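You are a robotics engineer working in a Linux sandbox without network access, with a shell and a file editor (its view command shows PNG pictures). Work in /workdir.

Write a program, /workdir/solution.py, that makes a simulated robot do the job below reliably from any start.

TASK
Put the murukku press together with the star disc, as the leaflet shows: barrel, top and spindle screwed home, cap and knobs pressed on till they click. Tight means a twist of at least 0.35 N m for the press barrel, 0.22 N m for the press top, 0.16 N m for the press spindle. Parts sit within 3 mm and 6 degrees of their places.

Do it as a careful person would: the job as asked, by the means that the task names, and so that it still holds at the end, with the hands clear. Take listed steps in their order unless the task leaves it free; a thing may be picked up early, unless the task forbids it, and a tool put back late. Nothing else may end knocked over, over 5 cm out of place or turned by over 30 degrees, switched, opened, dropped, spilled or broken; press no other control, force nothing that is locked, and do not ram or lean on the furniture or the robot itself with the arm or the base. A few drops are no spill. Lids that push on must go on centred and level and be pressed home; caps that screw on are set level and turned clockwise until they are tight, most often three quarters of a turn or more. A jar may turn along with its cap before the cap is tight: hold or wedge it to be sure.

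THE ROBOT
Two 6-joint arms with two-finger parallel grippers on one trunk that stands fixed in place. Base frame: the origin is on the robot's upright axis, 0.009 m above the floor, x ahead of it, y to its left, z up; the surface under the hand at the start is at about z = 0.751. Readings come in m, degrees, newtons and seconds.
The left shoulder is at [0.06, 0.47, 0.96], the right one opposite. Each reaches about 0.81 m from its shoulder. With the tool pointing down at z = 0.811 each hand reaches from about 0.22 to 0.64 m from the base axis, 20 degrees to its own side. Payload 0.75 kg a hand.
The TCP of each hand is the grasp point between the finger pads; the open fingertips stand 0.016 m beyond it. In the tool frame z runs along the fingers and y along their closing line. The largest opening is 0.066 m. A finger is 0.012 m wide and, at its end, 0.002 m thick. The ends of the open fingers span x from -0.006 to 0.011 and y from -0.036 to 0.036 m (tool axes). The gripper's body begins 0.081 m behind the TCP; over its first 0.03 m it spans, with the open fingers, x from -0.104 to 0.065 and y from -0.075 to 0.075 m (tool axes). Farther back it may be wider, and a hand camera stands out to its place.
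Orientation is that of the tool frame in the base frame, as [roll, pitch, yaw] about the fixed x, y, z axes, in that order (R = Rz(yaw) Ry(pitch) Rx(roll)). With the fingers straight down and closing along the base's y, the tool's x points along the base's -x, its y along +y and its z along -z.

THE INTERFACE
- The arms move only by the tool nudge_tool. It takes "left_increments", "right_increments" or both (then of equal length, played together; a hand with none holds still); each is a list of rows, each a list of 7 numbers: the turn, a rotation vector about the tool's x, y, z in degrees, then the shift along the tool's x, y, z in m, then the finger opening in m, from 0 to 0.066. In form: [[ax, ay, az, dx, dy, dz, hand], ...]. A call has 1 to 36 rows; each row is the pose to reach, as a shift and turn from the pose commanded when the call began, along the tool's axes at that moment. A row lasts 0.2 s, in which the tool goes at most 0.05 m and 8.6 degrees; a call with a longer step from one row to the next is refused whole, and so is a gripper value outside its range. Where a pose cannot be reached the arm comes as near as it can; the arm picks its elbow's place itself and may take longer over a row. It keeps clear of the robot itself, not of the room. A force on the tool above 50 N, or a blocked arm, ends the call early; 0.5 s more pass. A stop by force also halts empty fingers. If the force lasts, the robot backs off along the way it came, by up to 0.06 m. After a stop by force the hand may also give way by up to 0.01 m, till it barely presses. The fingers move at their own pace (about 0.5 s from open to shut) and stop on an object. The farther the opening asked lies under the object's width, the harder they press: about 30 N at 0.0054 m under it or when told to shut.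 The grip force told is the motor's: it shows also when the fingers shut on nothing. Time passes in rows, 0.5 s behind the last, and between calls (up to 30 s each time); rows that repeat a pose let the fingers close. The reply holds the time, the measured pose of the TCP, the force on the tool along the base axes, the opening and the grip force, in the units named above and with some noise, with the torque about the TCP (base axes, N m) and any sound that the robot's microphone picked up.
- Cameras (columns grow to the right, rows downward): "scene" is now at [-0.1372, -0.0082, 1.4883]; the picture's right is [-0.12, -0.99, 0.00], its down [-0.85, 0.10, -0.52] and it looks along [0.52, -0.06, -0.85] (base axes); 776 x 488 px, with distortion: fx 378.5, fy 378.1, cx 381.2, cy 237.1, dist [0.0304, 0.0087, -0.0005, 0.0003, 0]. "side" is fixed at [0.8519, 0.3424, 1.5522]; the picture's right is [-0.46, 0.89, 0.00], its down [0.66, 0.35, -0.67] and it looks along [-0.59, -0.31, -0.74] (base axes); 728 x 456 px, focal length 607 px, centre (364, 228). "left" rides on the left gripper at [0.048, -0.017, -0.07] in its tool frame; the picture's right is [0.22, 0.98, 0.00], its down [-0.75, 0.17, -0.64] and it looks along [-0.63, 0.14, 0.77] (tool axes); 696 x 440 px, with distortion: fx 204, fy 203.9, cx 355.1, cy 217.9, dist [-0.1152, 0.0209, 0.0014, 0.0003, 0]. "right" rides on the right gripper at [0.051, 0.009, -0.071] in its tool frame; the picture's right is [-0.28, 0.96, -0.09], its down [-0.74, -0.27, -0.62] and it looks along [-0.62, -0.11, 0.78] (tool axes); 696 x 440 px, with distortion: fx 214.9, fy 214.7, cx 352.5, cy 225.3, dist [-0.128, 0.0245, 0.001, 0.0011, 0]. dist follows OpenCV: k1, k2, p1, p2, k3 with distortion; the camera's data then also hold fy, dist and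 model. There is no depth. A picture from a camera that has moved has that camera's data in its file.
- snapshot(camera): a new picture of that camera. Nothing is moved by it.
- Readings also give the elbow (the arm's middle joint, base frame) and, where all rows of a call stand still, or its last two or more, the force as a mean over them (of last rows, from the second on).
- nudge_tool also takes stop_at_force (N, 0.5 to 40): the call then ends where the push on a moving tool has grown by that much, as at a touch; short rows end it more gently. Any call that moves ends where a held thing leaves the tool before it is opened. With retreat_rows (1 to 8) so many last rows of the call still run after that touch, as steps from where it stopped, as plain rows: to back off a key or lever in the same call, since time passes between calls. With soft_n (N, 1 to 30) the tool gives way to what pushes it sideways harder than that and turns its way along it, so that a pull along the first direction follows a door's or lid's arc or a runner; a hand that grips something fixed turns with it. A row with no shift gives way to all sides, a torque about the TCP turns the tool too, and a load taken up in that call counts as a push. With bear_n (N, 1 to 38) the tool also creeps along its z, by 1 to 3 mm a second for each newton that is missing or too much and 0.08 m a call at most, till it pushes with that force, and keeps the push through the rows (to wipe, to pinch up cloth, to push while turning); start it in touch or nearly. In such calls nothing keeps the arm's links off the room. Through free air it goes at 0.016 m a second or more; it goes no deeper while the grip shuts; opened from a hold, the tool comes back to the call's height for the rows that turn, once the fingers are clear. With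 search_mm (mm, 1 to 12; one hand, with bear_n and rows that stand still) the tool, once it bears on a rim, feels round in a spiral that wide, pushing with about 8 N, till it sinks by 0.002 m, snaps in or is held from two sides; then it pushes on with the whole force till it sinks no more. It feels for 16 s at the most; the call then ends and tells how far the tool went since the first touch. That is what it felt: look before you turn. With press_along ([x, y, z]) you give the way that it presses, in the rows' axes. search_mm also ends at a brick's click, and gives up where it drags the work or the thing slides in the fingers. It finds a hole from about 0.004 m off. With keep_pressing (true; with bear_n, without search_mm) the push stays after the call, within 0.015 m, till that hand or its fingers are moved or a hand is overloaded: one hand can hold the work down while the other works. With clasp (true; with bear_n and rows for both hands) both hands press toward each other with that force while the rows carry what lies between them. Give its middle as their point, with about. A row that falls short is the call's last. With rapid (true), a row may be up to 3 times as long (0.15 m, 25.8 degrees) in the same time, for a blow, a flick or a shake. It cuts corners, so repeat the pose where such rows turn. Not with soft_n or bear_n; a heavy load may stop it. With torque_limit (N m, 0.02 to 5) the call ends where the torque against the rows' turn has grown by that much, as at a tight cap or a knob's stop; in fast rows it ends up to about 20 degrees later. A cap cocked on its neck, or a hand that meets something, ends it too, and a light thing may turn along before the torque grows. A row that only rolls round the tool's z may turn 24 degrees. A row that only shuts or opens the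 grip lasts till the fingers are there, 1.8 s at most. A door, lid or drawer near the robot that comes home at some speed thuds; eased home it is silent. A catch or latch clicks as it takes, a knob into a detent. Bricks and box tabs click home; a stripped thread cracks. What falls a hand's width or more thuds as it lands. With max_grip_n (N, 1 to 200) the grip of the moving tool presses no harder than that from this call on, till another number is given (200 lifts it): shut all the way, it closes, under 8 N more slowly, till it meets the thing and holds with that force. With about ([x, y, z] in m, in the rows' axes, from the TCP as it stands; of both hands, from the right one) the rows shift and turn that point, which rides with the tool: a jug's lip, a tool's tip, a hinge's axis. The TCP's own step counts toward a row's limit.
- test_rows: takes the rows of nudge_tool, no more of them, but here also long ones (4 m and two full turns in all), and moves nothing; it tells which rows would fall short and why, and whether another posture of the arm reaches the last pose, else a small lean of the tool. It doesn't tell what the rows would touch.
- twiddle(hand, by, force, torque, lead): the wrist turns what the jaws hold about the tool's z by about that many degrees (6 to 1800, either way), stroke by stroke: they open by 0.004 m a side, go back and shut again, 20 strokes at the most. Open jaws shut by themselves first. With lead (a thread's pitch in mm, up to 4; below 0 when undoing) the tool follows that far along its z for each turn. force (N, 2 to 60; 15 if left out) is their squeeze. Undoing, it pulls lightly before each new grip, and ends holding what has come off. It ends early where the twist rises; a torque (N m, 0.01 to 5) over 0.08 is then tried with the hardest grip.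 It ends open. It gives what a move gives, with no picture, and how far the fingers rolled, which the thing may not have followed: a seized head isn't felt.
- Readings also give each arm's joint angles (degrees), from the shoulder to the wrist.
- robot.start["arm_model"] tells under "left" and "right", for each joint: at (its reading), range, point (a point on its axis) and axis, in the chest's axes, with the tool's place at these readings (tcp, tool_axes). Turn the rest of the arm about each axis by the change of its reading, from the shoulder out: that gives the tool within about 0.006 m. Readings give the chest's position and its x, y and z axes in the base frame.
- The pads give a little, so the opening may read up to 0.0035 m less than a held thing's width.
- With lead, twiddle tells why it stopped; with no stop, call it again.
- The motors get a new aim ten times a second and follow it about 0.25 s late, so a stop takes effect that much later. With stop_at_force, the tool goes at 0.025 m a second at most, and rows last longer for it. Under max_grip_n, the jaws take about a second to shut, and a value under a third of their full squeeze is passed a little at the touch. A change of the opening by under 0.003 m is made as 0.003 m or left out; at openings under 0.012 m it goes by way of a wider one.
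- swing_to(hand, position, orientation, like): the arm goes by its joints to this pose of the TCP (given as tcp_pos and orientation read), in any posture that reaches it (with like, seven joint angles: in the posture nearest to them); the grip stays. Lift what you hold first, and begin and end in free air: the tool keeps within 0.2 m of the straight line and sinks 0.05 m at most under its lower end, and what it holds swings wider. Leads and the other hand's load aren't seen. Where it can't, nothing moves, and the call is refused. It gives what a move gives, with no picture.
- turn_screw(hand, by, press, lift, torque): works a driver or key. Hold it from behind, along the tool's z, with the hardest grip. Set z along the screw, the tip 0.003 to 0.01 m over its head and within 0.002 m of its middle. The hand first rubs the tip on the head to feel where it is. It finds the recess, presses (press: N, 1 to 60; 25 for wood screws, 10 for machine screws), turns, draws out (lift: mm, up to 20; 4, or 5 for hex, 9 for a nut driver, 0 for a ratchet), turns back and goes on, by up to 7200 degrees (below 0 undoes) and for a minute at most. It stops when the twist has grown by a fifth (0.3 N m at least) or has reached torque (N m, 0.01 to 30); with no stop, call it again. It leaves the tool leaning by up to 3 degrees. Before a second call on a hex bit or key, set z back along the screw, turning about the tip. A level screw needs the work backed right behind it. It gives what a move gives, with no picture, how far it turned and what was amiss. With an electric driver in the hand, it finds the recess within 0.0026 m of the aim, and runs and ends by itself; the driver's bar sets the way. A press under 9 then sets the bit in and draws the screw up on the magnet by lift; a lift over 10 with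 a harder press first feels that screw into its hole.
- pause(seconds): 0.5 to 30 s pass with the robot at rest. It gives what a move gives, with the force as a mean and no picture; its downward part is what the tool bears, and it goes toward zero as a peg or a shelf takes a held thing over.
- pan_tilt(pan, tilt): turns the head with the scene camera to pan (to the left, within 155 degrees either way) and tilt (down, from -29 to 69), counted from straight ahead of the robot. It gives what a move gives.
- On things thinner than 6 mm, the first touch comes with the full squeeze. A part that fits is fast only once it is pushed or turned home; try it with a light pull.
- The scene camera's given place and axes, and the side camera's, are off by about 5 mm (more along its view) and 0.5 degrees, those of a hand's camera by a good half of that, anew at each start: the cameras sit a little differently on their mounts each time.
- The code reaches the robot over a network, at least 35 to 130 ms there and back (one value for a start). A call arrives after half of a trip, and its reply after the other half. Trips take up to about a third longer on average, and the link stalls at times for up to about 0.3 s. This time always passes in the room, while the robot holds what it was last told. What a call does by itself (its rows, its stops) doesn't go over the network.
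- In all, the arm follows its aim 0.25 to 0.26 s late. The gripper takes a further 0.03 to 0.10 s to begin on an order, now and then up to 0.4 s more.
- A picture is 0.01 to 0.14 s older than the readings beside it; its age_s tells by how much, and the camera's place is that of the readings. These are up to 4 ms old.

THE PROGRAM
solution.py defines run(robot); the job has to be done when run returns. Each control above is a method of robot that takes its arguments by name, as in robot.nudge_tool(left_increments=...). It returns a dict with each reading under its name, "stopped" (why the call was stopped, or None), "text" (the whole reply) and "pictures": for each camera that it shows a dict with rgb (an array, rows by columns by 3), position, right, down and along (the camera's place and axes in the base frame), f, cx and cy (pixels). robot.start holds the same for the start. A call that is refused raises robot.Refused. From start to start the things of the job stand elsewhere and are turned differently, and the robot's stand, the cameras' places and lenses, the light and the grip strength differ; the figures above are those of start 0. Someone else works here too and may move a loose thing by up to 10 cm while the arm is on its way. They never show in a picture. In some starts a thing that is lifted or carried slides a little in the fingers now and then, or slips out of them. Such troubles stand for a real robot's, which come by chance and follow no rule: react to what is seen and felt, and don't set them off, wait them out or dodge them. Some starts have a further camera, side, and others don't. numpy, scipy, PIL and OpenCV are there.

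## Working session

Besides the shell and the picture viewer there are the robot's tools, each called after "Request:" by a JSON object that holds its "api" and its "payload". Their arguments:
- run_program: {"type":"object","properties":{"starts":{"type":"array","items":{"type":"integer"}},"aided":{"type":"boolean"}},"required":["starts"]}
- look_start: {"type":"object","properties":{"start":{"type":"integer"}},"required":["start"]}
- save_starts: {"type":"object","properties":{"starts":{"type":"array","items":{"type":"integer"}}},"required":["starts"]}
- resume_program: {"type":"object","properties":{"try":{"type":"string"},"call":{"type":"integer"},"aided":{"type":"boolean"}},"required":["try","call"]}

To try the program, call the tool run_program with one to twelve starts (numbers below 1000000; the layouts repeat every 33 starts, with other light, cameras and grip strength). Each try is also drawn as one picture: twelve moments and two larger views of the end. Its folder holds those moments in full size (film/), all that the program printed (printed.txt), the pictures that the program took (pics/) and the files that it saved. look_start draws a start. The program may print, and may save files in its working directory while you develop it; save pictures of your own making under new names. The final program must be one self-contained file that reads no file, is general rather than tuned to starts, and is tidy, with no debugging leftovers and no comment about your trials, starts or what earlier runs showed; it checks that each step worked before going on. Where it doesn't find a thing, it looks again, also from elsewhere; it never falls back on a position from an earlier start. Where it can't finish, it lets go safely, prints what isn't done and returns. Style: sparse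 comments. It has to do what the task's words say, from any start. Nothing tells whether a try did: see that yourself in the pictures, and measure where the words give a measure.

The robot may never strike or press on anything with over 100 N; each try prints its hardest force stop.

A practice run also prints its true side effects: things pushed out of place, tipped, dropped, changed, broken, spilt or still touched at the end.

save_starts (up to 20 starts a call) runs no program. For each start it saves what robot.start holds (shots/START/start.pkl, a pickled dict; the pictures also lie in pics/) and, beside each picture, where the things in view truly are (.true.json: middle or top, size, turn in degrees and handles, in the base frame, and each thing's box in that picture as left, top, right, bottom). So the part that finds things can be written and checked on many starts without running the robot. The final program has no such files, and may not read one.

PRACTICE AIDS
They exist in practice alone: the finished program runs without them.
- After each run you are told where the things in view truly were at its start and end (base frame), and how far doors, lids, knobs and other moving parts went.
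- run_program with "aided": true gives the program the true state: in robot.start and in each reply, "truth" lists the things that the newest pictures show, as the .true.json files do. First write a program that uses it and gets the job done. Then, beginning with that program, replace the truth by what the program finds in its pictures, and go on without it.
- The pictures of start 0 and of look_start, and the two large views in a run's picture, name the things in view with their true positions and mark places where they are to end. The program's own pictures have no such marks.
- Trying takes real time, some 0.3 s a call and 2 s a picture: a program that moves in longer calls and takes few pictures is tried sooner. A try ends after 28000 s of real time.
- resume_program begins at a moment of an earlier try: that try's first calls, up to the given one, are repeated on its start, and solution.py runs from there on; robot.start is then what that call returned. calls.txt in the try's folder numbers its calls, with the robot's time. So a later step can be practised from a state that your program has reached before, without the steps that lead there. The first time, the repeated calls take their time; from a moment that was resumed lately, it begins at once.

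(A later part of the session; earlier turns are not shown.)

```bash
cd /workdir; cat src/70_fitting.py src/80_run.py
```

```text
# ---------------------------------------------------------------- fitting a part

# The part that each goes on, and the heights on it (mm) where its foot enters, is let go and ends.
Seat = namedtuple('Seat', 'under entry rest home')
SEATS = {'disc': Seat('stand', 76, 82, 64.6), 'barrel': Seat('stand', 76, 72.8, 66.3), 'piston': Seat('barrel', 75, 25, 0),
         'top': Seat('barrel', 75, 69.2, 63.3), 'spindle': Seat('top', 34.3, 29.6, 9.9),
         'handle': Seat('spindle', 81, 70.6, 61), 'cap': Seat('spindle', 81, 75.3, 74.8), 'knob': Seat('handle', 24, 9, 8.5)}
# A thread's pitch, the height over which the part is gripped and its width there (mm), the twist when tight (N m), and
# how hard and in what steps the hand bears down (N): the fingertips find a ledge on all but the spindle.
Thread = namedtuple('Thread', 'pitch ledge width tight push ramp')
THREADS = {'barrel': Thread(2, 17, 50, 0.35, 34, 4.2), 'top': Thread(2, 16, 26, 0.22, 34, 4.2),
           'spindle': Thread(4.9, 49.5, 22, 0.16, 12, 0.65)}


class Fitting:
    """One part's way from the table to its place on the press."""

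    def __init__(self, bench, kind):
        self.bench, self.bot, self.kind, self.seat = bench, bench.bot, kind, SEATS[kind]
        self.arm, self.part, self.twist, self.x, self.misses, self.rounds = None, None, 0, 0, 0, 0
        self.arc, self.dip = 75 * (kind == 'spindle'), (58 if kind == 'disc' else 22) * DEG
        self.rises = np.linspace(0, max(self.seat.entry - self.seat.rest, 0) + 24, 3) * MM
        self.onward = cache(self.onward)
        if kind == 'knob':
            away_from = next((t.middle for t in bench.press if t.kind == 'knob'), 0 * X)
            self.x = max((PIN, -PIN), key=lambda x: norm(bench.part('handle').point(0, x) - away_from))

    def spot(self, height):
        return self.bench.part(self.seat.under).point(height, self.x)

    def offset(self, part):
        """How far the part's foot is off the axis, and how high, in mm."""
        off = (pos(part.at) - self.spot(0)) / MM / self.bench.scale
        return norm(off[:2]), off[2]

    @property
    def carried(self):
        if not self.arm.holding:
            raise Trouble('it slipped out of the fingers')
        return self.arm.load.moved(self.arm.at @ self.arm.load.at)

    def onward(self, arm, hold):
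        there = Thing(self.kind, pose(self.spot(self.seat.rest)), self.bench.scale)
        costs = grasp_costs(self.bench, arm, grasps(there, hold, LEANS, np.arange(0, 360, 15) * DEG),
                            opening_for(there, hold, 8), self.rises)
        return with_arc(costs, self.arc // 15).min(1) + 1.3 * abs(LEANS - BEST_LEAN.get(self.kind, 40 * DEG))

    def fetch(self):
        bench = self.bench
        for number in range(8):
            for arm in self.bot.arms:
                bench.park(arm)
            if self.misses < 2 and not any(t.kind == self.kind for t in bench.loose):
                search(bench)
            things = [t for t in bench.loose if t.kind == self.kind]
            if not things:
                self.misses += 1
                raise Trouble('it is not to be seen')
            grasp, rest = min((plan_grasp(bench, t, self.onward) for t in things), key=lambda g: g.cost), None
            if grasp.cost > 18:
                cost, first, place = min((plan_shift(bench, t, self.onward) for t in things), key=lambda plan: plan[0])
                if cost + 6 < grasp.cost:
                    grasp, rest = first, place
            if not grasp.arm:
                bench.loose, self.misses = [t for t in bench.loose if t not in things], self.misses + 1
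                raise Trouble('no hand can take hold of it')
            note('  grasp', grasp.cost, grasp.arm.name, grasp.hold[:3], np.arccos(-axis_of(grasp.tool) @ axis_of(grasp.thing.at)) / DEG, bool(rest))
            self.arm = grasp.arm
            if pick_up(bench, grasp):
                if not rest:
                    return
                set_down(bench, self.arm, rest)
            elif number % 3 == 2:
                bench.loose = [t for t in bench.loose if t.kind != self.kind]
        raise Trouble('it could not be picked up')

    def views(self, others):
        views = [arm.look() for arm in self.bot.arms if norm(pos(arm.at) - self.spot(self.seat.entry)) < 0.22]
        if not views:
            raise Trouble('no camera gets a view of the press')
        return sight_press(self.bench, views, others)

    def sight_load(self, widely=False):
        """Finds anew how the load sits in the fingers, as seen against its seat."""
        arm, load = self.arm, self.arm.load
        views = [view.relative(arm.at) for view in self.views([self.carried])]
        press = [thing.moved(inverse(arm.at) @ thing.at) for thing in self.bench.press]
        if self.kind == 'cap':
            hovering = self.offset(self.carried)[1] > self.seat.entry + 2
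            load, score = crossing(load, sorted(views, key=lambda view: view.chain is not arm)[:1 + hovering], press)
        else:
            slips = np.array([0, -11, 11, -23, 23, -36, 36] if widely else [0]) * DEG
            guesses = [load.moved(turned(load.at, about(1, slip), load.point(arm.hold.height))) for slip in slips]
            load, score = likeliest(guesses, views, 2.5 * MM, np.array([1.5, 2.5, 1.5]) * (1 + widely) * DEG, press)
        if score < 0.16:
            raise Trouble('it is not seen in the fingers')
        arm.load = load
        note('  load', self.bot.robot.n, (pos(self.carried.at) - self.spot(self.seat.entry)) / MM, self.carried.tilt / DEG)

    def aimed(self, height):
        """The tool pose, near the present one, that holds the load upright at this height over its seat."""
        r = uprighting(axis_of(self.carried.at)) @ rot(self.arm.at)
        return pose(self.spot(height) - r @ pos(self.arm.load.at), r)

    def offer(self):
        """Brings the load over its seat, with the other hand looking on."""
        bench, arm = self.bench, self.arm
        for _ in range(3):
            bench.park(arm.other)
            tool = place_for(bench, arm, pose(self.spot(self.seat.rest)), self.rises, self.arc)
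            bench.go(arm, arm.solve(shifted(tool, self.rises[-1] * Z), arm.solve(tool)[4]), arm.load)
            arm.plans = list(self.first_stroke(tool))
            bench.placed = [self.carried, arm.load.moved(tool @ arm.load.at)]
            watch(bench, arm.other, self.spot(self.seat.entry + 8))
            bench.placed = []
            self.sight_load(widely=True)
            if self.carried.tilt < 7 * DEG:
                return
        raise Trouble('it keeps slipping in the fingers')

    def lowest(self):
        """How low the load may be taken; the disc and the piston go as far as the fingers can follow."""
        if self.kind not in ('disc', 'piston'):
            return self.seat.rest - 2.5
        heights = np.arange(self.seat.rest + 5, self.seat.home, -0.5)
        fingers = apply(np.array([self.aimed(h) for h in heights]), hand_balls(self.arm.opening + 6 * MM)[:, :3])
        room = self.bench.part(self.seat.under).distance(fingers).min(1)
        return heights[np.minimum.accumulate(room) > 2.5 * MM].min(initial=heights[0])

    def lower(self, aside):
        """Lets the load down into its seat. Tells if it went in."""
        arm, entry, lowest = self.arm, self.seat.entry, self.lowest()
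        hover = max(entry + 2.8, lowest)
        if self.offset(self.carried)[1] < entry:
            arm.move(shifted(arm.at, (self.spot(hover + 4) - pos(self.carried.at)) * Z), 0.006)
        arm.move(self.aimed(hover + 4), 0.006)
        self.sight_load()
        ok = arm.settle(shifted(self.aimed(hover), aside), self.spot(hover), 10, up=1.4 * MM)
        note('  settled', ok, (pos(self.carried.at) - self.spot(entry)) / MM)
        if self.kind == 'disc':
            return self.offset(self.carried)[0] < 0.9
        bias, stalls, height = arm.bias, 0, self.offset(self.carried)[1]
        while stalls < 6 and height > lowest + 1.5:
            goal = max(height - (2.5 if height > entry - 4 else 6), lowest)
            arm.creep(shifted(self.aimed(goal), aside), self.spot(goal))
            height, before = self.offset(self.carried)[1], height
            stalls = 0 if before - height > 0.5 else stalls + (1 if height > entry + 1.2 else 3)
            note('    down', (pos(self.carried.at) - self.spot(entry)) / MM, arm.force[2])
        arm.bias = bias
        self.sight_load()
        return self.seated()

    def seated(self):
        """Tells if the load is in its seat. The spindle's thread may catch at its very tip."""
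        (off, height), (_, entry, rest, _) = self.offset(self.carried), self.seat
        highest = entry + 1.5 if self.kind == 'spindle' else rest + min(2.2, 0.55 * (entry - rest))
        return height < highest and off < 2.6 + 0.3 * max(entry - height - 2.5, 0)

    def first_stroke(self, tool):
        """The postures of a clockwise turn from this tool pose, as far as the arm gets."""
        path = self.arm.solve(turned(tool, about(2, -np.arange(0, self.arc + 1, STRIDE) * DEG), self.spot(0)), self.arm.q[4])
        good = (self.arm.slack(path) > 0) & (abs(np.diff(path, axis=0, prepend=path[:1])).max(1) < 30 * DEG)
        good &= self.bench.gaps(self.arm, path, self.arm.opening + 0.01).min(1) > 2 * MM
        return path[:max(np.cumprod(good).sum(), 1)]

    def insert(self):
        arm = self.arm
        self.offer()
        self.bot.heard = ''
        for reach, heading in [(0, 0), (0, 0), (0.9, 0), (0.9, 120), (0.9, 240), (1.7, 60), (1.7, 180), (1.7, 300)]:
            if self.lower(reach * MM * about(2, heading * DEG)[:, 0]):
                break
        else:
            raise Trouble('it does not go in')
        if self.arc:
            arm.follow(self.first_stroke(self.aimed(self.offset(self.carried)[1] - 4)))
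        if self.kind == 'cap':
            self.push(40)
        self.part, self.bench.placed = self.carried, [self.carried]
        draw_back(arm, arm.opening + (0.006 if self.kind == 'piston' else 0.011))
        self.inspect()

    def inspect(self):
        """Finds how the part sits on the press."""
        (_, entry, rest, home), height = self.seat, self.offset(self.part)[1]
        heights = [np.clip(height, home, entry)] if self.kind in THREADS else sorted({home, min(rest, entry), height})
        upright = uprighting(axis_of(self.part.at)) @ rot(self.part.at)
        guesses = [self.part.moved(pose(self.spot(height), upright)) for height in heights]
        views = self.views(guesses[:1])
        guesses = [self.part.moved(pose(self.spot(height), about(2, yaw * DEG) @ upright))
                   for height, yaw in grid(heights, range(0, 180 if self.kind == 'handle' else 1, 12))]
        part, score = likeliest(guesses, views, np.array([0.7, 0.7, 3]) * MM, np.array([1.5, 1.5, 4]) * DEG, self.bench.press)
        note('  INSPECT', self.bot.robot.n, self.offset(part)[0], self.offset(part)[1] - self.seat.home, part.tilt / DEG, score)
        # The empty stand has rims like the disc's, but not its colour.
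        empty = self.kind == 'disc' and miscolour(part, [max(views, key=lambda v: unit(pos(v.pose) - part.middle)[2])]) > 0.1
        if empty or score < (0.25 if self.kind in ('barrel', 'top') else 0.16):
            raise Trouble('it is not seen on the press')
        self.part, self.bench.placed = part, [part]

    @property
    def home(self):
        off, height = self.offset(self.part)
        return off < 2.2 and -4 < height - self.seat.home < 2.2 and self.part.tilt < 5 * DEG

    def push(self, most):
        """Presses down ever harder till it clicks; off the axis, a little inward and clockwise, so the press stays put."""
        arm = self.arm
        aim, q, start = arm.aim, arm.q, pos(arm.at)
        inward = (self.bench.press[0].middle - self.spot(0)) * [1, 1, 0] / (PIN * MM)
        way = 0.2 * inward + 0.1 * np.cross(Z, inward) + 0.12 * unit((start - arm.shoulder) * [1, 1, 0]) - Z
        for asked in [*np.arange(3, min(most, 36), 4), most]:
            drift = (pos(arm.at) - start) * [1, 1, 0]
            note('    push', asked, (pos(arm.at) - start) / MM, arm.force[2], self.bot.heard)
            if 'snap' in self.bot.heard or norm(drift) > 6 * MM or (start - pos(arm.at))[2] > 6 * MM:
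                break
            if arm.send([aim + arm.bending(q, np.r_[asked * way - 0.8 * drift / MM, 0, 0, 0])] * 3):
                break
        arm.follow([q])

    def clear(self):
        """Parks both arms, the one farther from the press first."""
        for arm in sorted(self.bot.arms, key=lambda arm: arm is self.arm):
            self.bench.park(arm)

    def look_again(self):
        watch(self.bench, self.arm.other, self.spot(self.seat.entry), self.dip)
        self.inspect()

    def take_hold(self, tool, width, opening):
        """Grips the part, higher up if the fingers meet its ledge. Returns how much higher, in mm."""
        for lift in (0, 2.5, 5, 7.5):
            target = shifted(tool, lift * MM * Z)
            self.arm.move(target)
            self.arm.settle(target, pos(target), 3, across=0.6 * MM, up=MM)
            if abs(self.arm.grip(0) - width + MM) < 3 * MM:
                return lift
            self.arm.grip(opening)
        raise Trouble('the fingers did not close on it')

    def screw(self):
        """Turns the part, stroke by stroke, down its thread. Returns the twist that it took in the end."""
        bench, (pitch, ledge, width, tight, *_), home = self.bench, THREADS[self.kind], self.seat.home
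        width, height = width * MM * bench.scale, self.offset(self.part)[1]
        opening, rise = min(width + 0.014, WIDE), self.part.height - ledge * MM + 0.01
        self.clear()
        arm, stroke = self.arm, _ = plan_strokes(bench, self.part, ledge, opening)
        # The twist is read true only with the wrist in the plane of the arm.
        aside = np.cross(axis_of(stroke), unit(self.spot(0) - arm.shoulder))[:, 2]
        probe = np.argmin(abs(aside[1:-1]) - 1e-4 * np.arange(len(stroke) - 2))
        lead, counted, limit, best, tries, snug = pitch * STRIDE / 360, height, tight + 0.05, 0, 0, False
        for number in range(60):
            to_go = int((min(height, counted + 1) - home) / lead)
            ending = snug or to_go < probe + 8
            last = probe if ending else min(len(stroke) - 1, to_go)
            first = last if snug else max(last - max(to_go, 10), 0)
            start = shifted(stroke[first], self.spot(height))
            if number:
                back = np.linspace(done, first, abs(done - first) + 1).round().astype(int)
                arm.track(arm.solve(shifted(stroke[back], self.spot(height + 4)), 1), 0)
            else:
                come_down(bench, arm, start, opening, rise, 1)
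            lift = self.take_hold(start, width, opening)
            height, counted = height + lift, counted + lift
            sunk = lead * np.arange(last - first + 1)
            path = arm.solve(shifted(stroke[first:last + 1], self.spot(height) - sunk[:, None] * MM * Z), 1)
            stopped = not snug and arm.follow(path, 2, 4, torque_limit=limit)
            reached = norm(path - arm.q).argmin()
            height, counted, done = height - sunk[reached], min(counted, height) - 0.7 * sunk[reached], first + reached
            note('  stroke', self.bot.robot.n, height + sunk[reached] - home, reached, last - first, step_between(arm.tool(path[reached]), arm.at)[:3] / MM, arm.twist(self.spot(0)), arm.opening / MM, stopped and self.bot.reply['stopped'][:30])
            due = snug or ending and not stopped and (min(height, counted + 1) < home - 0.3 or arm.twist(self.spot(0)) > 0.13)
            twist = self.tighten(tight + 0.17) if due else 0
            best, tries = max(best, twist), tries + (twist > min(tight - 0.03, 0.2))
            if twist > tight + 0.17 - 0.04 * tries or tries > 3 or counted < home - 1 - 1.5 * pitch:
                break
            snug, limit = stopped and height < home + 1.5, limit + 0.07 * stopped
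            arm.grip(opening)
            arm.anchor()
            part = self.part.moved(pose(self.spot(max(height, home))))
            views = self.views([part])
            part = part.moved(pose(self.spot(max(height, home))))
            self.part = part.fitted(views, np.array([0.1, 0.1, 2]) * MM, others=bench.press)
            height = np.clip(self.offset(self.part)[1], home, self.seat.entry)
        draw_back(arm, opening, rise)
        self.part = self.part.moved(pose(self.spot(max(height, home))))
        bench.placed = [self.part]
        note('  TIGHT', twist)
        return best

    def tighten(self, wanted):
        """Twists the gripped part, bearing down harder while the stand turns along. Returns the twist that it took."""
        *_, most, ramp = THREADS[self.kind]
        arm, foot, start, twists, push = self.arm, self.spot(0), self.arm.at, [0, 0], most / 3
        ahead = arm.relaxed() - arm.q
        for step in range(16):
            tool = turned(start, about(2, -1.25 * step * DEG), foot)
            drift = pos(arm.at) - pos(tool)
            q = arm.solve(shifted(tool, max(drift[2], -6 * MM) * Z), 1)
            force = -push * Z - 0.5 * drift * [1, 1, 0] / MM
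            if arm.send([q + ahead + arm.bending(q, np.r_[force, 0, 0, 0])] * 4):
                break
            twists.append(arm.twist(foot))
            note('    twist', step, arm.twist(foot), push, arm.force, (step_between(start, arm.at) / np.r_[[MM] * 3, [DEG] * 3])[[0, 1, 2, 5]])
            if min(twists[-2:]) > wanted or step > 3 and max(twists[-3:]) < 0.12:
                break
            push = min(push + min(ramp * (twists[-1] < twists[-2] + 0.1), 0.6 * (38 - norm(arm.force))), most)
        arm.send([arm.q + ahead] * 2)
        self.bench.press = [t.moved(shifted(t.at, drift * [1, 1, 0])) for t in self.bench.press]
        return sorted(twists)[-2]

    def drop_handle(self):
        """Pushes the bar round with a fingertip, so that the handle drops once it matches the hexagon."""
        angles = heading_of(rot(self.part.at)[:, 0]) + np.linspace(50, -50, 46) * DEG
        self.clear()
        self.bench.placed = []
        paths = [self.spot(self.seat.rest + 3.5) + 0.026 * self.bench.scale * about(2, angles + end)[..., 0] for end in (0, np.pi)]
        arm, tools = self.arm, _ = plan_touch(self.bench, paths)
        self.bench.placed = [self.part]
        come_down(self.bench, arm, tools[0], 0)
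        arm.move(tools[0], 0.005)
        arm.settle(tools[0], pos(tools[0]), 3, across=MM, up=0.7 * MM)
        arm.follow(arm.solve(tools, arm.q[4]))
        draw_back(arm, 0)
        arm.grip(WIDE)
        self.look_again()

    def press_on(self, most=0):
        """Presses on the part's top with shut fingertips, or else rubs it lightly round to free it from a rim."""
        self.clear()
        top = apply(self.part.at, self.part.height * Z)
        arm, (tool,) = self.arm, _ = plan_touch(self.bench, [top[None]])
        corners = apply(tool, np.vstack([FINGER[0], FINGER[0] * [1, -1, 1]]))
        tool = shifted(tool, top - corners[corners[:, 2] < corners[:, 2].min() + 0.3 * MM].mean(0))
        come_down(self.bench, arm, tool, 0)
        arm.move(shifted(tool, 0.004 * Z), 0.005)
        arm.settle(shifted(tool, 0.003 * Z), pos(tool), 4, across=0.6 * MM)
        arm.move(shifted(tool, -0.002 * Z), 0.002)
        if most:
            self.push(most)
        else:
            circle = 5 * MM * about(2, np.arange(0, 720, 30) * DEG)[..., 0] - 0.003 * Z
            arm.follow(arm.solve(shifted(tool, circle), arm.q[4]), 1, 3)
        draw_back(arm, 0)
        arm.grip(WIDE)
        self.look_again()

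    def pinch(self):
        """Squeezes the knob onto the bar between the fingers; a push from above would lever the cap off."""
        self.clear()
        arm, tool = self.arm, _ = plan_pinch(self.bench, (self.spot(0) + self.part.point(31)) / 2)
        arm.grip(WIDE)
        self.bench.go(arm, arm.solve(tool @ pose(-0.035 * Z), arm.solve(tool)[4]))
        arm.move(tool)
        arm.settle(tool, pos(tool), 3, across=0.8 * MM, up=MM)
        arm.grip(0)
        arm.send([arm.aim] * 4)
        note('  pinch', arm.name, step_between(tool, arm.at)[:3] / MM, arm.opening / MM / self.bench.scale, self.bot.heard)
        draw_back(arm, WIDE, 0.035)
        self.look_again()

    def fasten(self):
        if self.kind in THREADS:
            if not self.home or self.twist < THREADS[self.kind].tight:
                self.twist, self.rounds = self.screw(), self.rounds + 1
                self.look_again()
            if self.twist < THREADS[self.kind].tight:
                if self.rounds < 2 or not self.home:
                    raise Trouble('it is not tight')
                self.bench.doubts.append(f'The {self.kind} is home, but was not felt to be tight.')
        elif self.kind == 'handle' and not self.home:
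            self.drop_handle()
        elif self.kind in ('cap', 'knob') and 'snap' not in self.bot.heard:
            self.rounds += 1
            if self.kind == 'knob' and self.rounds % 3:
                self.pinch()
            else:
                self.press_on(min(38 + 6 * self.rounds, 60) if self.kind == 'cap' else 44)
            if 'snap' not in self.bot.heard:
                raise Trouble('it did not click')
        elif not self.home:
            self.press_on()
        if not self.home:
            raise Trouble('it does not sit in its place')

    def lodged(self):
        if self.offset(self.carried)[0] < 3:
            with suppress(Trouble):
                self.sight_load(widely=True)
                return self.carried.tilt < 6 * DEG and self.seated()
        return False

    def recover(self):
        """Frees the hands and finds out where the part has got to."""
        bench, arm = self.bench, self.arm
        if arm and arm.load and (not arm.holding or self.lodged()):
            part, arm.load = arm.load.moved(arm.at @ arm.load.at), None
            self.part = part if self.offset(part)[0] < 30 else None
        free_hands(bench)
        if bench.lost:
            search(bench)
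        if self.part:
            bench.placed = [self.part.moved(pose(self.spot(min(self.offset(self.part)[1], self.seat.entry)), rot(self.part.at)))]
            for arm in self.bot.arms:
                watch(bench, arm, self.spot(self.seat.entry), self.dip)
            try:
                self.inspect()
            except Trouble:
                self.part = self.part if bench.lost or self.twist else None
            self.clear()
        if bench.lost:
            raise Trouble('the press is not to be seen')
        if self.part and (self.part.tilt > 6 * DEG or self.offset(self.part)[0] > 3) and self.kind != 'disc':
            bench.loose.append(self.part)
            self.part = None
        bench.placed = [self.part] if self.part else []

    def carry_out(self):
        for attempt in range(7):
            try:
                if attempt:
                    self.recover()
                if not self.part:
                    self.fetch()
                    self.insert()
                self.fasten()
                break
            except Trouble as trouble:
                print(f'{self.kind}: {trouble}')
                note('TROUBLE', self.bot.robot.n, trouble)
        else:
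            raise Trouble(f'the {self.kind} could not be fitted')
        yaw = heading_of(rot(self.part.at)[:, 0])
        height = (self.offset(self.part)[1] + self.seat.home) / 2
        self.bench.press.append(self.part.moved(pose(self.spot(height), about(2, yaw))))
        self.bench.placed, self.bench.snags = [], []
        self.clear()
        if self.kind == 'knob' and 'pop' in self.bot.heard:
            cap = Fitting(self.bench, 'cap')
            cap.part, self.bot.heard = self.bench.part('cap'), ''
            self.bench.press.remove(cap.part)
            cap.carry_out()


def run(robot):
    bench = Bench(Bot(robot))
    try:
        survey(bench)
        for kind in STEPS:
            Fitting(bench, kind).carry_out()
        print('The press is put together.', *bench.doubts)
    except Trouble as trouble:
        print(f'Stopped: {trouble}. Not done:', ', '.join(STEPS[max(len(bench.press) - 1, 0):]))
        with suppress(Trouble):
            free_hands(bench)
```

```bash
cd /workdir; cat src/55_find.py src/25_shapes.py src/26_parts.py
```

```text
# ---------------------------------------------------------------- finding things

# Spans of redness and yellowness.
BRASS, GREY, WOOD = [(0.08, 0.2), (0.45, 1.3)], [(-0.08, -0.12), (0.06, 0.05)], [(0.28, -0.05), (0.47, 0.3)]
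# Each loose thing's colour and the tilts at which it can rest, with the plainest to see first.
LOOKS = {'disc': (BRASS, [0]), 'top': (BRASS, [0, 90, 180]), 'piston': (GREY, [0, 100, 180]),
         'barrel': (BRASS, [0, 92, 180, 84, 100]), 'holder': (None, [0]), 'bottle cap': (None, [0, 90]),
         'handle': (GREY, [0, 90]), 'cap': (GREY, [0, 90, 180]), 'knob': (WOOD, [0, 88, 180]),
         'spindle': (GREY, [0, 76, 84, 96])}


def resting(kind, scale, tilts=None, step=None):
    """The thing in each way that it can lie, with its middle over the origin."""
    for tilt in tilts or LOOKS[kind][1]:
        thing = Thing(kind, pose(r=about(0, tilt * DEG)), scale)
        flat = shifted(thing.at, -thing.middle * [1, 1, 0] - thing.skin()[:, 2].min() * Z)
        period = 2 * np.pi if tilt % 180 else np.pi if kind == 'handle' else 0.01
        for yaw in np.arange(0, period, step or min(6 * MM / thing.extent, 0.3)):
            yield thing.moved(pose(r=about(2, yaw)) @ flat)


def stencil(thing, count=40):
    """Points, channels and weights that tell the thing from above; edges of each direction count alike."""
    points, tangents = thing.edges(np.array([0.001, 0, 0.6]), 2 * MM)
    angle = 2 * heading_of(tangents)
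    rarity = np.cumsum(1 / np.exp(1.5 * np.cos(angle - angle[:, None])).sum(1))
    edge = np.searchsorted(rarity, np.arange(0.5, count) / count * rarity[-1])
    speckled = thing.kind == 'spindle' and thing.tilt > 0.5
    body = apply(thing.at, grid([-4 * MM, 0, 4 * MM], [0], np.linspace(0.05, 0.95, 12 * speckled) * thing.height))
    return (np.vstack([points[edge], points[edge], body]), np.repeat([0, 1, 2], [count, count, len(body)]),
            np.r_[np.cos(angle[edge]), -np.sin(angle[edge]), np.ones(len(body))] / count)


class Relief:
    """The edges on which several views agree, in level layers over the table."""
    CELL = np.array([1.5, 1.5, 3]) * MM

    def __init__(self, views, corner, size):
        self.corner = corner
        nx, ny, layers = (np.array(size) / self.CELL / [8, 8, 1]).astype(int)
        self.grain = np.zeros((layers, 3, 8 * nx, 8 * ny), np.float32)
        for k, layer in enumerate(self.grain):
            nodes = grid(8 * np.arange(-1, nx + 1) + 3.5, 8 * np.arange(-1, ny + 1) + 3.5, [k]) * self.CELL
            nodes = apply(corner, nodes).reshape(nx + 2, ny + 2, 3)
            total = np.full(layer.shape[1:], 0.15, np.float32)
            for view in views:
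                steep = steepness(pos(view.pose), nodes)
                used = np.flatnonzero(steep.any(0))
                if len(used) > 3:
                    pixels, weight = (cv2.resize(np.float32(m[:, used]), None, fx=8, fy=8)[8:-8, 8:-8]
                                      for m in (view.project(nodes), steep))
                    weight *= cv2.remap(view.free, pixels, None, cv2.INTER_NEAREST)
                    tone = tone_of(cv2.remap(view.rgb, pixels, None, cv2.INTER_LINEAR))
                    span = slice(8 * used[0], 8 * used[-2])
                    layer[..., span] += weight * grain_of(tone, 0.03)
                    total[:, span] += weight
            layer /= total

    def cells(self, points):
        return apply(inverse(self.corner), points) / self.CELL

    def erase(self, points):
        """Drops the edges over and under a body that is known."""
        outline = cv2.convexHull(np.int32(self.cells(points).round()[:, [1, 0]].copy()))
        keep = np.ones(self.grain.shape[2:], np.uint8)
        self.grain *= cv2.erode(cv2.fillConvexPoly(keep, outline, 0), np.ones((3, 3)))

    def line_strength(self, frames):
        """How clear an edge runs along each frame's y."""
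        cells = self.cells(apply(frames, grid([0], np.arange(-0.4, 0.4, 0.01), [0])))
        return -sample(self.grain[round(cells[0, 0, 2]), 0], cells[..., [1, 0]]).mean(1)

    def boards(self, foot):
        """The clearest board on each side of the stand's foot."""
        _, split, k = self.cells(foot + 8 * MM * Z).round().astype(int)
        best = {}
        for yaw in np.arange(-25, 25.1, 1) * DEG:
            pairs = []
            for heading, sides in ((yaw, np.arange(162, 199, 3)), (yaw + 90 * DEG, np.arange(202, 244, 3))):
                across, along = about(2, heading)[:2, :2].T
                line = cv2.line(np.zeros((101, 101), np.float32), *np.int32(50.5 + np.outer([50, -50], along[::-1])), 1)
                edge = np.sin(2 * heading) * self.grain[k, 1] - np.cos(2 * heading) * self.grain[k, 0]
                edge = np.minimum(cv2.filter2D(edge, -1, line / line.sum()), 0.35)
                steps = np.outer(sides * MM / 2 / self.CELL[0], across).round().astype(int)
                pairs.append((sides, np.array([np.roll(edge, d, (0, 1)) + np.roll(edge, -d, (0, 1)) for d in steps])))
            total = sum(strength.max(0) for _, strength in pairs)
            for side in (1, -1):
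                aside = side * (np.arange(total.shape[1]) - split) * self.CELL[1]
                _, score, _, (j, i) = cv2.minMaxLoc(total * ((aside > 0.16) & (aside < 0.3)))
                if side not in best or score > best[side][0]:
                    at = self.corner @ pose(self.CELL * [i, j, 0] + (foot - pos(self.corner)) * Z, about(2, yaw))
                    best[side] = score, Slab(at, [sides[strength[:, i, j].argmax()] for sides, strength in pairs] + [8])
        return [board for _, board in best.values()]

    def candidates(self, shapes, levels, count):
        """The scores and places where one of these shapes, set on one of these levels, fits best."""
        shape, found = self.grain.shape[2:], []
        for thing in shapes:
            points, channels, weights = stencil(thing)
            for level in levels:
                lift = (level - pos(self.corner)[2]) * Z
                score = np.zeros(shape, np.float32)
                for (*cell, k), channel, weight in zip(((points + lift) / self.CELL).round().astype(int), channels, weights):
                    into, source = (tuple(slice(max(s * d, 0), n + min(s * d, 0)) for d, n in zip(cell, shape)) for s in (-1, 1))
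                    cv2.scaleAdd(self.grain[min(k, len(self.grain) - 1), channel][source], weight, score[into], score[into])
                for _ in range(count):
                    _, best, _, (j, i) = cv2.minMaxLoc(score)
                    cv2.circle(score, (j, i), 8, 0, -1)
                    found.append((best, thing.moved(self.corner @ shifted(thing.at, self.CELL * [i, j, 0] + lift))))
        chosen = []
        for best, thing in sorted(found, key=lambda pair: -pair[0]):
            near = [t for _, t in chosen if norm(thing.middle - t.middle) < thing.extent]
            same = any(norm(thing.middle - t.middle) < 0.012 and axis_of(thing.at) @ axis_of(t.at) > 0.7 for t in near)
            if len(near) < 4 and not same:
                chosen.append((best, thing))
            if len(chosen) == count:
                break
        return chosen


def nearest_views(views, point, count=8):
    return sorted((v for v in views if v.shows(point)), key=lambda v: v.scale_at(point))[:count]


def tones_at(points, view):
    return np.log(sample(view.rgb, view.project(points[view.shows(points)])) + 20.0)


def balance_white(views, chain, card):
    paper = apply(card, grid(np.linspace(-0.19, 0.19, 16), np.linspace(0.02, 0.27, 12), [0]))
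    tones = np.vstack([tones_at(paper, v) for v in views if v.chain is chain])
    tones = tones[tones.max(1) < np.log(270)]
    chain.white = np.median(tones - tones[:, 1:2], 0)


def miscolour(thing, views):
    """How far the thing's colour, against the leaflet's white, lies from what it should be."""
    span = LOOKS[thing.kind][0]
    points = thing.middle + 0.6 * (thing.skin() - thing.middle)
    hue = np.median(-np.diff(np.vstack([tones_at(points, v) - v.chain.white for v in views] + [0 * X])), 0)
    return norm(hue - np.clip(hue, *span)) if span else 0


def starriness(disc, views):
    """The star disc has a hole in its middle and nothing round it; the others have holes or a slot farther out."""
    spots = grid(*[np.arange(-12, 12.1, 0.6) * MM] * 2, [2.5 * MM])
    radius, points = norm(spots[:, :2]) / MM, apply(disc.at, spots * disc.scale)
    tones = [tones_at(points, v) for v in views if v.shows(points).all()] or [0 * points]
    marks = norm(np.median([t - np.median(t, 0) for t in tones], 0))
    return marks[radius < 4].mean() / (np.percentile(marks[(radius > 8.5) & (radius < 12)], 98) + 0.01)


def find_fixtures(bench, relief, views):
    """The stand, which at first gives the table's height and the parts' size, the boards and the table's front edge."""
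    new = not bench.press
    sizes = [Thing('stand', pose(), scale) for scale in np.unique(bench.scale + new * np.arange(-0.12, 0.14, 0.02))]
    score, stand = relief.candidates(sizes, np.unique(bench.level + new * np.arange(-18, 22, 3) * MM), 1)[0]
    if score < 0.2:
        raise Trouble('the stand is not to be seen')
    stand = stand.fitted(nearest_views(views, stand.middle, 12), np.array([3, 3, 3 * new]) * MM, growth=0.02 * new)
    bench.level, bench.scale, bench.lost = pos(stand.at)[2], stand.scale, False
    bench.press = [t.moved(shifted(t.at, stand.middle - bench.press[0].middle)) for t in bench.press] or [stand]
    x, yaw = grid(np.arange(-0.185, -0.08, MM), np.arange(-6, 6, 0.2) * DEG).T
    fronts = bench.middle @ pose(x[:, None] * X, about(2, yaw))
    bench.front = fronts[relief.line_strength(fronts).argmax()]
    bench.boards = relief.boards(pos(stand.at))


def rated(bench, relief, views, kind, count):
    """Where things of a kind may lie and the merit of each, the likeliest first."""
    heights, found = [0, 8, 17] if kind == 'disc' else [0, 8, 14] if kind in ('cap', 'knob') else [0, 8], []
    shapes = [thing for size in ([0.93, 1, 1.07] if kind == 'disc' else [1]) for thing in resting(kind, size * bench.scale)]
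    for score, thing in relief.candidates(shapes, bench.level + np.array(heights) * MM * bench.scale, count):
        near = nearest_views(views, thing.middle)
        tilts = [0, 9 * DEG] if kind != 'handle' and np.sin(thing.tilt) < 0.1 else [5 * DEG]
        fits = [thing.fitted(near, 3 * MM, tilt, others=bench.solids, growth=0.03 * (kind == 'disc')) for tilt in tilts]
        scores = [fit.agreement(near, bench.solids) - 0.08 * k for k, fit in enumerate(fits)]
        thing = fits[np.argmax(scores)]
        skin = thing.skin()
        gap = np.minimum(bench.distance(skin, bench.loose), skin[:, 2] - bench.ground(skin, 3.5 * MM)).min()
        afloat = max(gap - (11 if kind == 'disc' else 4) * MM, -gap - 4 * MM)
        merit = max(scores) + 0.6 * score - 1.5 * miscolour(thing, near)
        found.append((merit - np.clip(afloat / (30 * MM), 0, 0.15), thing))
    return sorted(found, key=lambda pair: -pair[0] + 0.06 * sum(
        g.thing.kind == kind and norm(g.thing.middle - pair[1].middle) < 0.02 for g in bench.snags))


def find_loose(bench, relief, views, lenient=False):
    """What is not on the press yet, wherever and however it lies, the clearest first. Tells if all its parts were found."""
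    wanted = STEPS[len(bench.press) - 1:]
    missing = wanted + ['disc', 'disc', 'holder', 'bottle cap']
    relief.erase(apply(bench.card, grid([-0.21, 0.21], [0, 0.5], [0])))
    relief.erase(apply(bench.front, grid([-0.2, -0.02], [-0.7, 0.7], [0])))
    stand, bench.loose = bench.press[0], []
    relief.erase(Thing('top', stand.at, 1.2 * stand.scale).skin())
    for extra, kind in [*product((0.22, 0), LOOKS), *product([-0.1] * lenient, wanted)]:
        enough = extra + {'disc': 0.58, 'cap': 0.55, 'barrel': 0.36, 'spindle': 0.48}.get(kind, 0.41)
        for merit, thing in rated(bench, relief, views, kind, 6 + 4 * missing.count(kind)) if kind in missing else ():
            if all(norm(thing.middle - t.middle) > 0.016 and t.distance(thing.skin()).min() > -4 * MM for t in bench.loose):
                note(kind, merit) if kind in missing and not extra else 0
                if kind not in missing or merit < enough:
                    break
                missing.remove(kind)
                bench.loose.append(thing)
                relief.erase(thing.skin())
    stars = {t: starriness(t, nearest_views(views, t.middle)) for t in bench.loose if t.kind == 'disc'}
    note('stars', list(stars.values()))
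    for disc in stars:
        if 'disc' not in wanted or stars[disc] < max(1, *stars.values()):
            disc.kind = 'spare disc'
    return sum(t.kind in wanted for t in bench.loose) == len(wanted)


def relief_of(bench, views):
    return Relief(views, bench.middle @ pose([-0.19, -0.58, -0.021]), (0.42, 1.1, 0.129))


def search(bench):
    """Looks the table over anew."""
    for lenient in (False, True):
        bench.loose, bench.unseen = [], CLUTTER
        views = look_round(bench, 12)
        bench.unseen, relief = 0, relief_of(bench, views)
        if bench.lost:
            find_fixtures(bench, relief, views)
        if find_loose(bench, relief, views, lenient):
            return


def survey(bench):
    """Learns how the arms truly stand and where everything is."""
    arms = bench.bot.arms
    for arm in arms:
        arm.swing(arm.parked)
    head, bench.card = look_for_card(bench.bot)
    views = []
    for count in (14, 8):
        views += look_round(bench, count)
        print_marks, _, fits = calibrate([head] + views, arms, bench.card)
        note('fits', fits)
        if all(sum(v.chain is arm and n > 15 for v, n in zip(views, fits[1:])) > 7 for arm in arms):
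            break
    bench.card, bench.unseen = card_through(print_marks, bench.card), 0
    for arm in arms:
        balance_white(views, arm, bench.card)
    relief = relief_of(bench, views)
    find_fixtures(bench, relief, views)
    if not find_loose(bench, relief, views):
        search(bench)


# ---------------------------------------------------------------- shapes

class Lathe:
    """A profile (radius, height; mm, anticlockwise) turned about z, drawn out along x by stretch and set at x."""
    CELL, BORDER = 0.25 * MM, 30 * MM

    def __init__(self, profile, stretch=0, x=0):
        self.profile, self.stretch, self.x = np.array(profile, float) * MM, stretch * MM, x * MM

    @cached_property
    def field(self):
        size = ((self.profile.max(0) + [self.BORDER, 2 * self.BORDER]) / self.CELL).astype(int)
        solid = np.zeros(size[::-1], np.uint8)
        cv2.fillPoly(solid, [np.int32((self.profile + [0, self.BORDER]) / self.CELL * 16)], 1, shift=4)
        outside, inside = ndimage.distance_transform_edt(1 - solid), ndimage.distance_transform_edt(solid)
        return np.float32((outside - inside + solid) * self.CELL)

    def distance(self, p):
        r = np.hypot(np.maximum(abs(p[..., 0] - self.x) - self.stretch, 0), p[..., 1])
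        cell = np.stack([r, p[..., 2] + self.BORDER], -1) / self.CELL
        within = np.clip(cell, 0, np.array(self.field.shape[::-1]) - 1.01)
        return sample(self.field, within) + norm(cell - within) * self.CELL

    def edges(self, eye, spacing):
        """Points and tangents of the creases and outlines that face the eye, and the profile index of each."""
        eye = eye - self.x * X
        ahead = np.roll(self.profile, -1, 0) - self.profile
        normal = unit(ahead[:, ::-1] * [1, -1])
        earlier = np.roll(normal, 1, 0)
        radius = self.profile[:, 0]
        counts = np.ceil((2 * np.pi * radius + 4 * self.stretch) / spacing * (radius > 0)).astype(int)
        k = np.repeat(np.arange(len(radius)), counts)
        r, share = radius[k], np.concatenate([(np.arange(n) + 0.5) / n for n in counts if n])
        half, run = np.where(share < 0.5, 1, -1), share % 0.5 * (2 * np.pi * r + 4 * self.stretch)
        angle = np.minimum(run / r, np.pi)
        out = half[:, None] * np.c_[np.sin(angle), -np.cos(angle), 0 * r]
        points = r[:, None] * out + np.c_[half * (self.stretch - run + angle * r), 0 * r, self.profile[k, 1]]
        sight = unit(eye - points)
        sight = np.c_[(sight * out).sum(1), sight[:, 2]]
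        a, b = (sight * normal[k]).sum(1), (sight * earlier[k]).sum(1)
        convex = (earlier[:, 0] * normal[:, 1] > earlier[:, 1] * normal[:, 0])[k]
        sharp = ((normal * earlier).sum(1) < 0.65)[k]
        keep = (a * b < 0) & convex | (a > 0) & (b > 0) & sharp
        found = [(points[keep], np.cross(Z, out[keep]), k[keep].astype(float))]

        counts = np.round(norm(ahead) / spacing * (radius > 0)).astype(int)
        k = np.repeat(np.arange(len(radius)), counts)
        share = np.concatenate([(np.arange(n) + 0.5) / max(n, 1) for n in counts])
        r, z = (self.profile[k] + share[:, None] * ahead[k]).T
        with np.errstate(all='ignore'):
            swing = np.arccos((r + (z - eye[2]) * normal[k, 1] / normal[k, 0]) / norm(eye[:2]))
        keep = np.isfinite(swing) & (normal[k, 0] > 0)
        for side in (1, -1):
            angle = np.arctan2(eye[1], eye[0]) + side * swing[keep]
            out = np.c_[np.cos(angle), np.sin(angle), 0 * angle]
            points = r[keep, None] * out + np.c_[np.sign(out[:, 0]) * self.stretch, 0 * angle, z[keep]]
            found.append((points, unit(ahead[k[keep], :1] * out + ahead[k[keep], 1:] * Z), (k + share)[keep]))
        points, tangents, index = (np.concatenate(column) for column in zip(*found))
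        return points + self.x * X, tangents, index


class Slab:
    """A board, by the pose of its underside and its sides in mm."""

    def __init__(self, at, sides):
        self.at, self.half = at, np.array(sides) * MM / 2
        self.middle, self.extent = apply(at, self.half * Z), norm(self.half)

    def distance(self, points):
        beyond = abs((points - self.middle) @ rot(self.at)) - self.half
        return norm(np.maximum(beyond, 0)) + np.minimum(beyond.max(-1), 0)


class Thing:
    """A part where it is believed to be."""

    def __init__(self, kind, at, scale=1.0):
        self.kind, self.at, self.scale = kind, at, scale
        self.lathes = SHAPES[kind]

    def moved(self, at):
        return Thing(self.kind, at, self.scale)

    @property
    def height(self):
        return self.scale * max(lathe.profile[:, 1].max() for lathe in self.lathes)

    @property
    def radius(self):
        return self.scale * max(lathe.profile[:, 0].max() + lathe.stretch for lathe in self.lathes)

    @property
    def extent(self):
        return np.hypot(self.radius, self.height / 2)

    @property
    def middle(self):
        return apply(self.at, self.height / 2 * Z)

    @property
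    def tilt(self):
        return np.arccos(np.clip(axis_of(self.at)[2], -1, 1))

    def point(self, z, x=0):
        """A point of the part, given in mm of its drawing."""
        return apply(self.at, np.array([x, 0, z]) * MM * self.scale)

    def distance(self, points):
        local = (points - pos(self.at)) @ rot(self.at) / self.scale
        return self.scale * np.min([lathe.distance(local) for lathe in self.lathes], 0)

    def hides(self, points, eye):
        way = unit(eye - points)
        nearest = ((self.middle - points) * way).sum(1)
        test = (norm(points + nearest[:, None] * way - self.middle) < self.extent) & (nearest > -self.extent)
        if not test.any():
            return test
        first = np.maximum(nearest[test] - self.extent, 0.8 * MM)[:, None]
        lengths = first + (nearest[test, None] + self.extent - first) * np.linspace(0, 1, 36) ** 1.4
        hidden = np.zeros(len(points), bool)
        hidden[test] = (self.distance(points[test, None] + lengths[..., None] * way[test, None]) < -0.25 * MM).any(1)
        return hidden

    def edges(self, eye, spacing, others=()):
        """The edge points and tangents that are seen from the eye."""
        local_eye = (eye - pos(self.at)) @ rot(self.at) / self.scale
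        found = [lathe.edges(local_eye, max(spacing, self.extent / 30)) for lathe in self.lathes]
        points = apply(self.at, self.scale * np.vstack([f[0] for f in found]))
        tangents = np.vstack([f[1] for f in found]) @ rot(self.at).T
        for thing in (self, *others):
            seen = ~thing.hides(points, eye)
            points, tangents = points[seen], tangents[seen]
        return points, tangents

    def edges_in(self, view, others=()):
        points, tangents = self.edges(pos(view.pose), 2 * view.scale_at(self.middle), others)
        seen = view.shows(points)
        return points[seen], tangents[seen]

    def thread_in(self, view, others):
        """Points on the spindle's thread, which glitters."""
        facing = heading_of(apply(inverse(self.at), pos(view.pose)))
        angle, height = grid(facing + np.array([-0.55, 0, 0.55]), np.arange(3, 47, 1.7) * MM).T
        points = apply(self.at, self.scale * (5.5 * MM * about(2, angle)[..., 0] + height[:, None] * Z))
        return points[np.all([view.shows(points), *(~t.hides(points, pos(view.pose)) for t in others)], 0)]

    def skin(self):
        """Points on the surface."""
        rings = [about(2, np.arange(12) * 30 * DEG)[:, None] @ np.insert(lathe.profile, 1, 0, 1)[..., None]
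                 for lathe in self.lathes]
        points = [ring.reshape(-1, 3) + (lathe.x + lathe.stretch * np.sign(ring.reshape(-1, 3))) * X
                  for ring, lathe in zip(rings, self.lathes)]
        return apply(self.at, self.scale * np.unique(np.vstack(points), axis=0))

    def flipped(self):
        return self.moved(self.at @ pose(self.height * Z, about(0, np.pi)))

    def agreement(self, views, others=(), moves=None, blur=0):
        """How well the views' edges bear the thing out, from 0 to 1; or that after each of some small moves a view."""
        matches, count = np.zeros(moves[0].shape[:-2] if moves else ()), 10
        for view, move in zip(views, moves or [np.eye(4)] * len(views)):
            points, tangents = self.edges_in(view, others)
            if len(points):
                (x, y), grain = view.normals(points, tangents)[1].T, view.grain_at(apply(move, points), blur)
                matches += grain[..., 0] @ (x * x - y * y) + grain[..., 1] @ (2 * x * y)
                count += len(points)
            thread = self.thread_in(view, others) if self.kind == 'spindle' else ()
            if len(thread):
                matches += len(points) / 200 * view.grain_at(apply(move, thread), blur)[..., 2].sum(-1)
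        return matches / count

    def fitted(self, *arguments, **options):
        return fit_together([self], *arguments, **options)[0]


def group_agreement(things, views, others, *arguments):
    return np.mean([t.agreement(views, [o for o in (*things, *others) if o is not t], *arguments) for t in things], 0)


def scan(things, views, shift, tilt, others):
    """Tries many moves with shifts and tilts about so large. Returns the best one's score and the things after it.

    Two cameras' lines of sight never quite meet, so the gap between them is sought as well."""
    chance, steps, middle = np.random.default_rng(), np.zeros((1, 7)), things[-1].middle
    gaps = np.outer([0.5, -0.5], unit(np.cross(pos(views[0].pose) - middle, pos(views[-1].pose) - middle)))
    spread = np.r_[shift * np.ones(3), tilt * np.ones(3), 0.8 * MM]
    count = 25 * np.count_nonzero(spread) ** 2
    for share, blur in ((1, 2.5), (0.5, 2), (0.3, 1.4), (0.18, 1), (0.1, 0.6)):
        steps = np.vstack([steps, chance.choice(steps, count) + share * spread * chance.normal(size=(count, 7))])
        moves = pose(middle + steps[:, :3], turn(steps[:, 3:6])) @ pose(-middle)
        scores = group_agreement(things, views, others, [shifted(moves, steps[:, 6:] * gap) for gap in gaps], blur)
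        order = np.argsort(0.002 * norm(steps / (spread + 1e-9)) ** 2 - scores)
        steps = steps[order[:20]]
    views = [view.relative(pose(steps[0, 6] * gap)) for view, gap in zip(views, gaps)]
    things = fit_together([t.moved(moves[order[0]] @ t.at) for t in things], views, shift, tilt / 3, (2, 1.3, 1), others)
    return group_agreement(things, views, others), things


def fit_together(things, views, shift, tilt=0, reaches=(3, 1.5, 1), others=(), growth=0):
    """The things, moved as one onto their edges in the views; shift, tilt and growth tell how far they may be off."""
    middle = things[-1].middle

    def placed(x):
        r = turn(x[3:6])
        return [Thing(t.kind, pose(middle + x[:3] + (1 + x[6]) * r @ (pos(t.at) - middle), r @ rot(t.at)),
                      t.scale * (1 + x[6])) for t in things]

    def edges(x):
        group = placed(x)
        for view in views:
            found = [t.edges_in(view, [o for o in (*group, *others) if o is not t]) for t in group]
            points, tangents = (np.vstack(column) for column in zip(*found))
            local = (points - middle - x[:3]) @ turn(x[3:6]) / (1 + x[6])
            yield view, lambda y, local=local: middle + y[:3] + (1 + y[6]) * local @ turn(y[3:6]).T, tangents

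    spread = np.r_[shift * np.ones(3), tilt * np.ones(3), growth] + 1e-6
    return placed(fit_edges(edges, np.zeros(7), spread, reaches)[0])


PIN = 53.1
SHAPES = {
    'stand': [Lathe([(0, 0), (70, 0), (74.8, 3), (74.8, 11), (71.5, 14.2), (0, 14.2)]),
              Lathe([(18.3, 59.3), (33.8, 59.3), (33.8, 76), (25.5, 76), (25.5, 64.6), (18.3, 64.6)])],
    'disc': [Lathe([(0, 0), (23.5, 0), (23.9, 2.5), (0, 2.5)])],
    'barrel': [Lathe([(22, 0), (24.5, 0), (24.5, 11.6), (27.8, 11.6), (27.8, 17), (25, 17), (25, 75), (22, 75)])],
    'piston': [Lathe([(0, 0), (20, 0), (21.2, 1), (21.2, 8.3), (7, 8.3), (7, 57.3), (10, 57.3), (10, 72.2), (0, 72.2)])],
    'top': [Lathe([(25.7, 0), (28.8, 0), (28.8, 14.5), (26.9, 16), (13, 16), (13, 31.3), (12.1, 32), (6.1, 32),
                   (6.1, 12.3), (25.7, 12.3)])],
    'spindle': [Lathe([(0, 0), (4, 0), (5.4, 1.5), (5.4, 49.2), (11, 49.2), (11, 61), (5.4, 61), (5.4, 72.7),
                       (3.2, 72.7), (3.2, 79.7), (2, 81), (0, 81)])],
    'handle': [Lathe([(5.4, 0), (10.9, 0), (10.9, 12), (5.4, 12)]),
               Lathe([(0, 0.6), (6.8, 0.6), (6.8, 8), (0, 8)], stretch=54),
               *(Lathe([(0, 8), (3.4, 8), (3.4, 23), (2.6, 24), (0, 24)], x=x) for x in (PIN, -PIN))],
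    'cap': [Lathe([(4, 0), (8.8, 0), (8.8, 9), (6.1, 11.8), (0, 11.8), (0, 9), (4, 9)])],
    'knob': [Lathe([(4.3, 0), (8.5, 0), (8.8, 6.3), (11, 15.5), (11.4, 21.2), (11, 26.2), (7.8, 30.8), (0, 30.8),
                    (0, 17), (4.3, 17)])],
    'legs': [Lathe([(0, 14), (65, 14), (60, 45), (50, 63), (34, 72), (34, 60), (0, 60)])],
    'holder': [Lathe([(6.7, 0), (14.8, 0), (14.8, 30), (6.7, 30)])],
    'bottle cap': [Lathe([(0, 0), (18.5, 0), (18.5, 51), (0, 51)])],
}
SHAPES['spare disc'] = SHAPES['disc']
WEIGHTS = {'disc': 0.3, 'barrel': 2.2, 'piston': 0.9, 'top': 1.7, 'spindle': 0.7, 'handle': 0.5}
```

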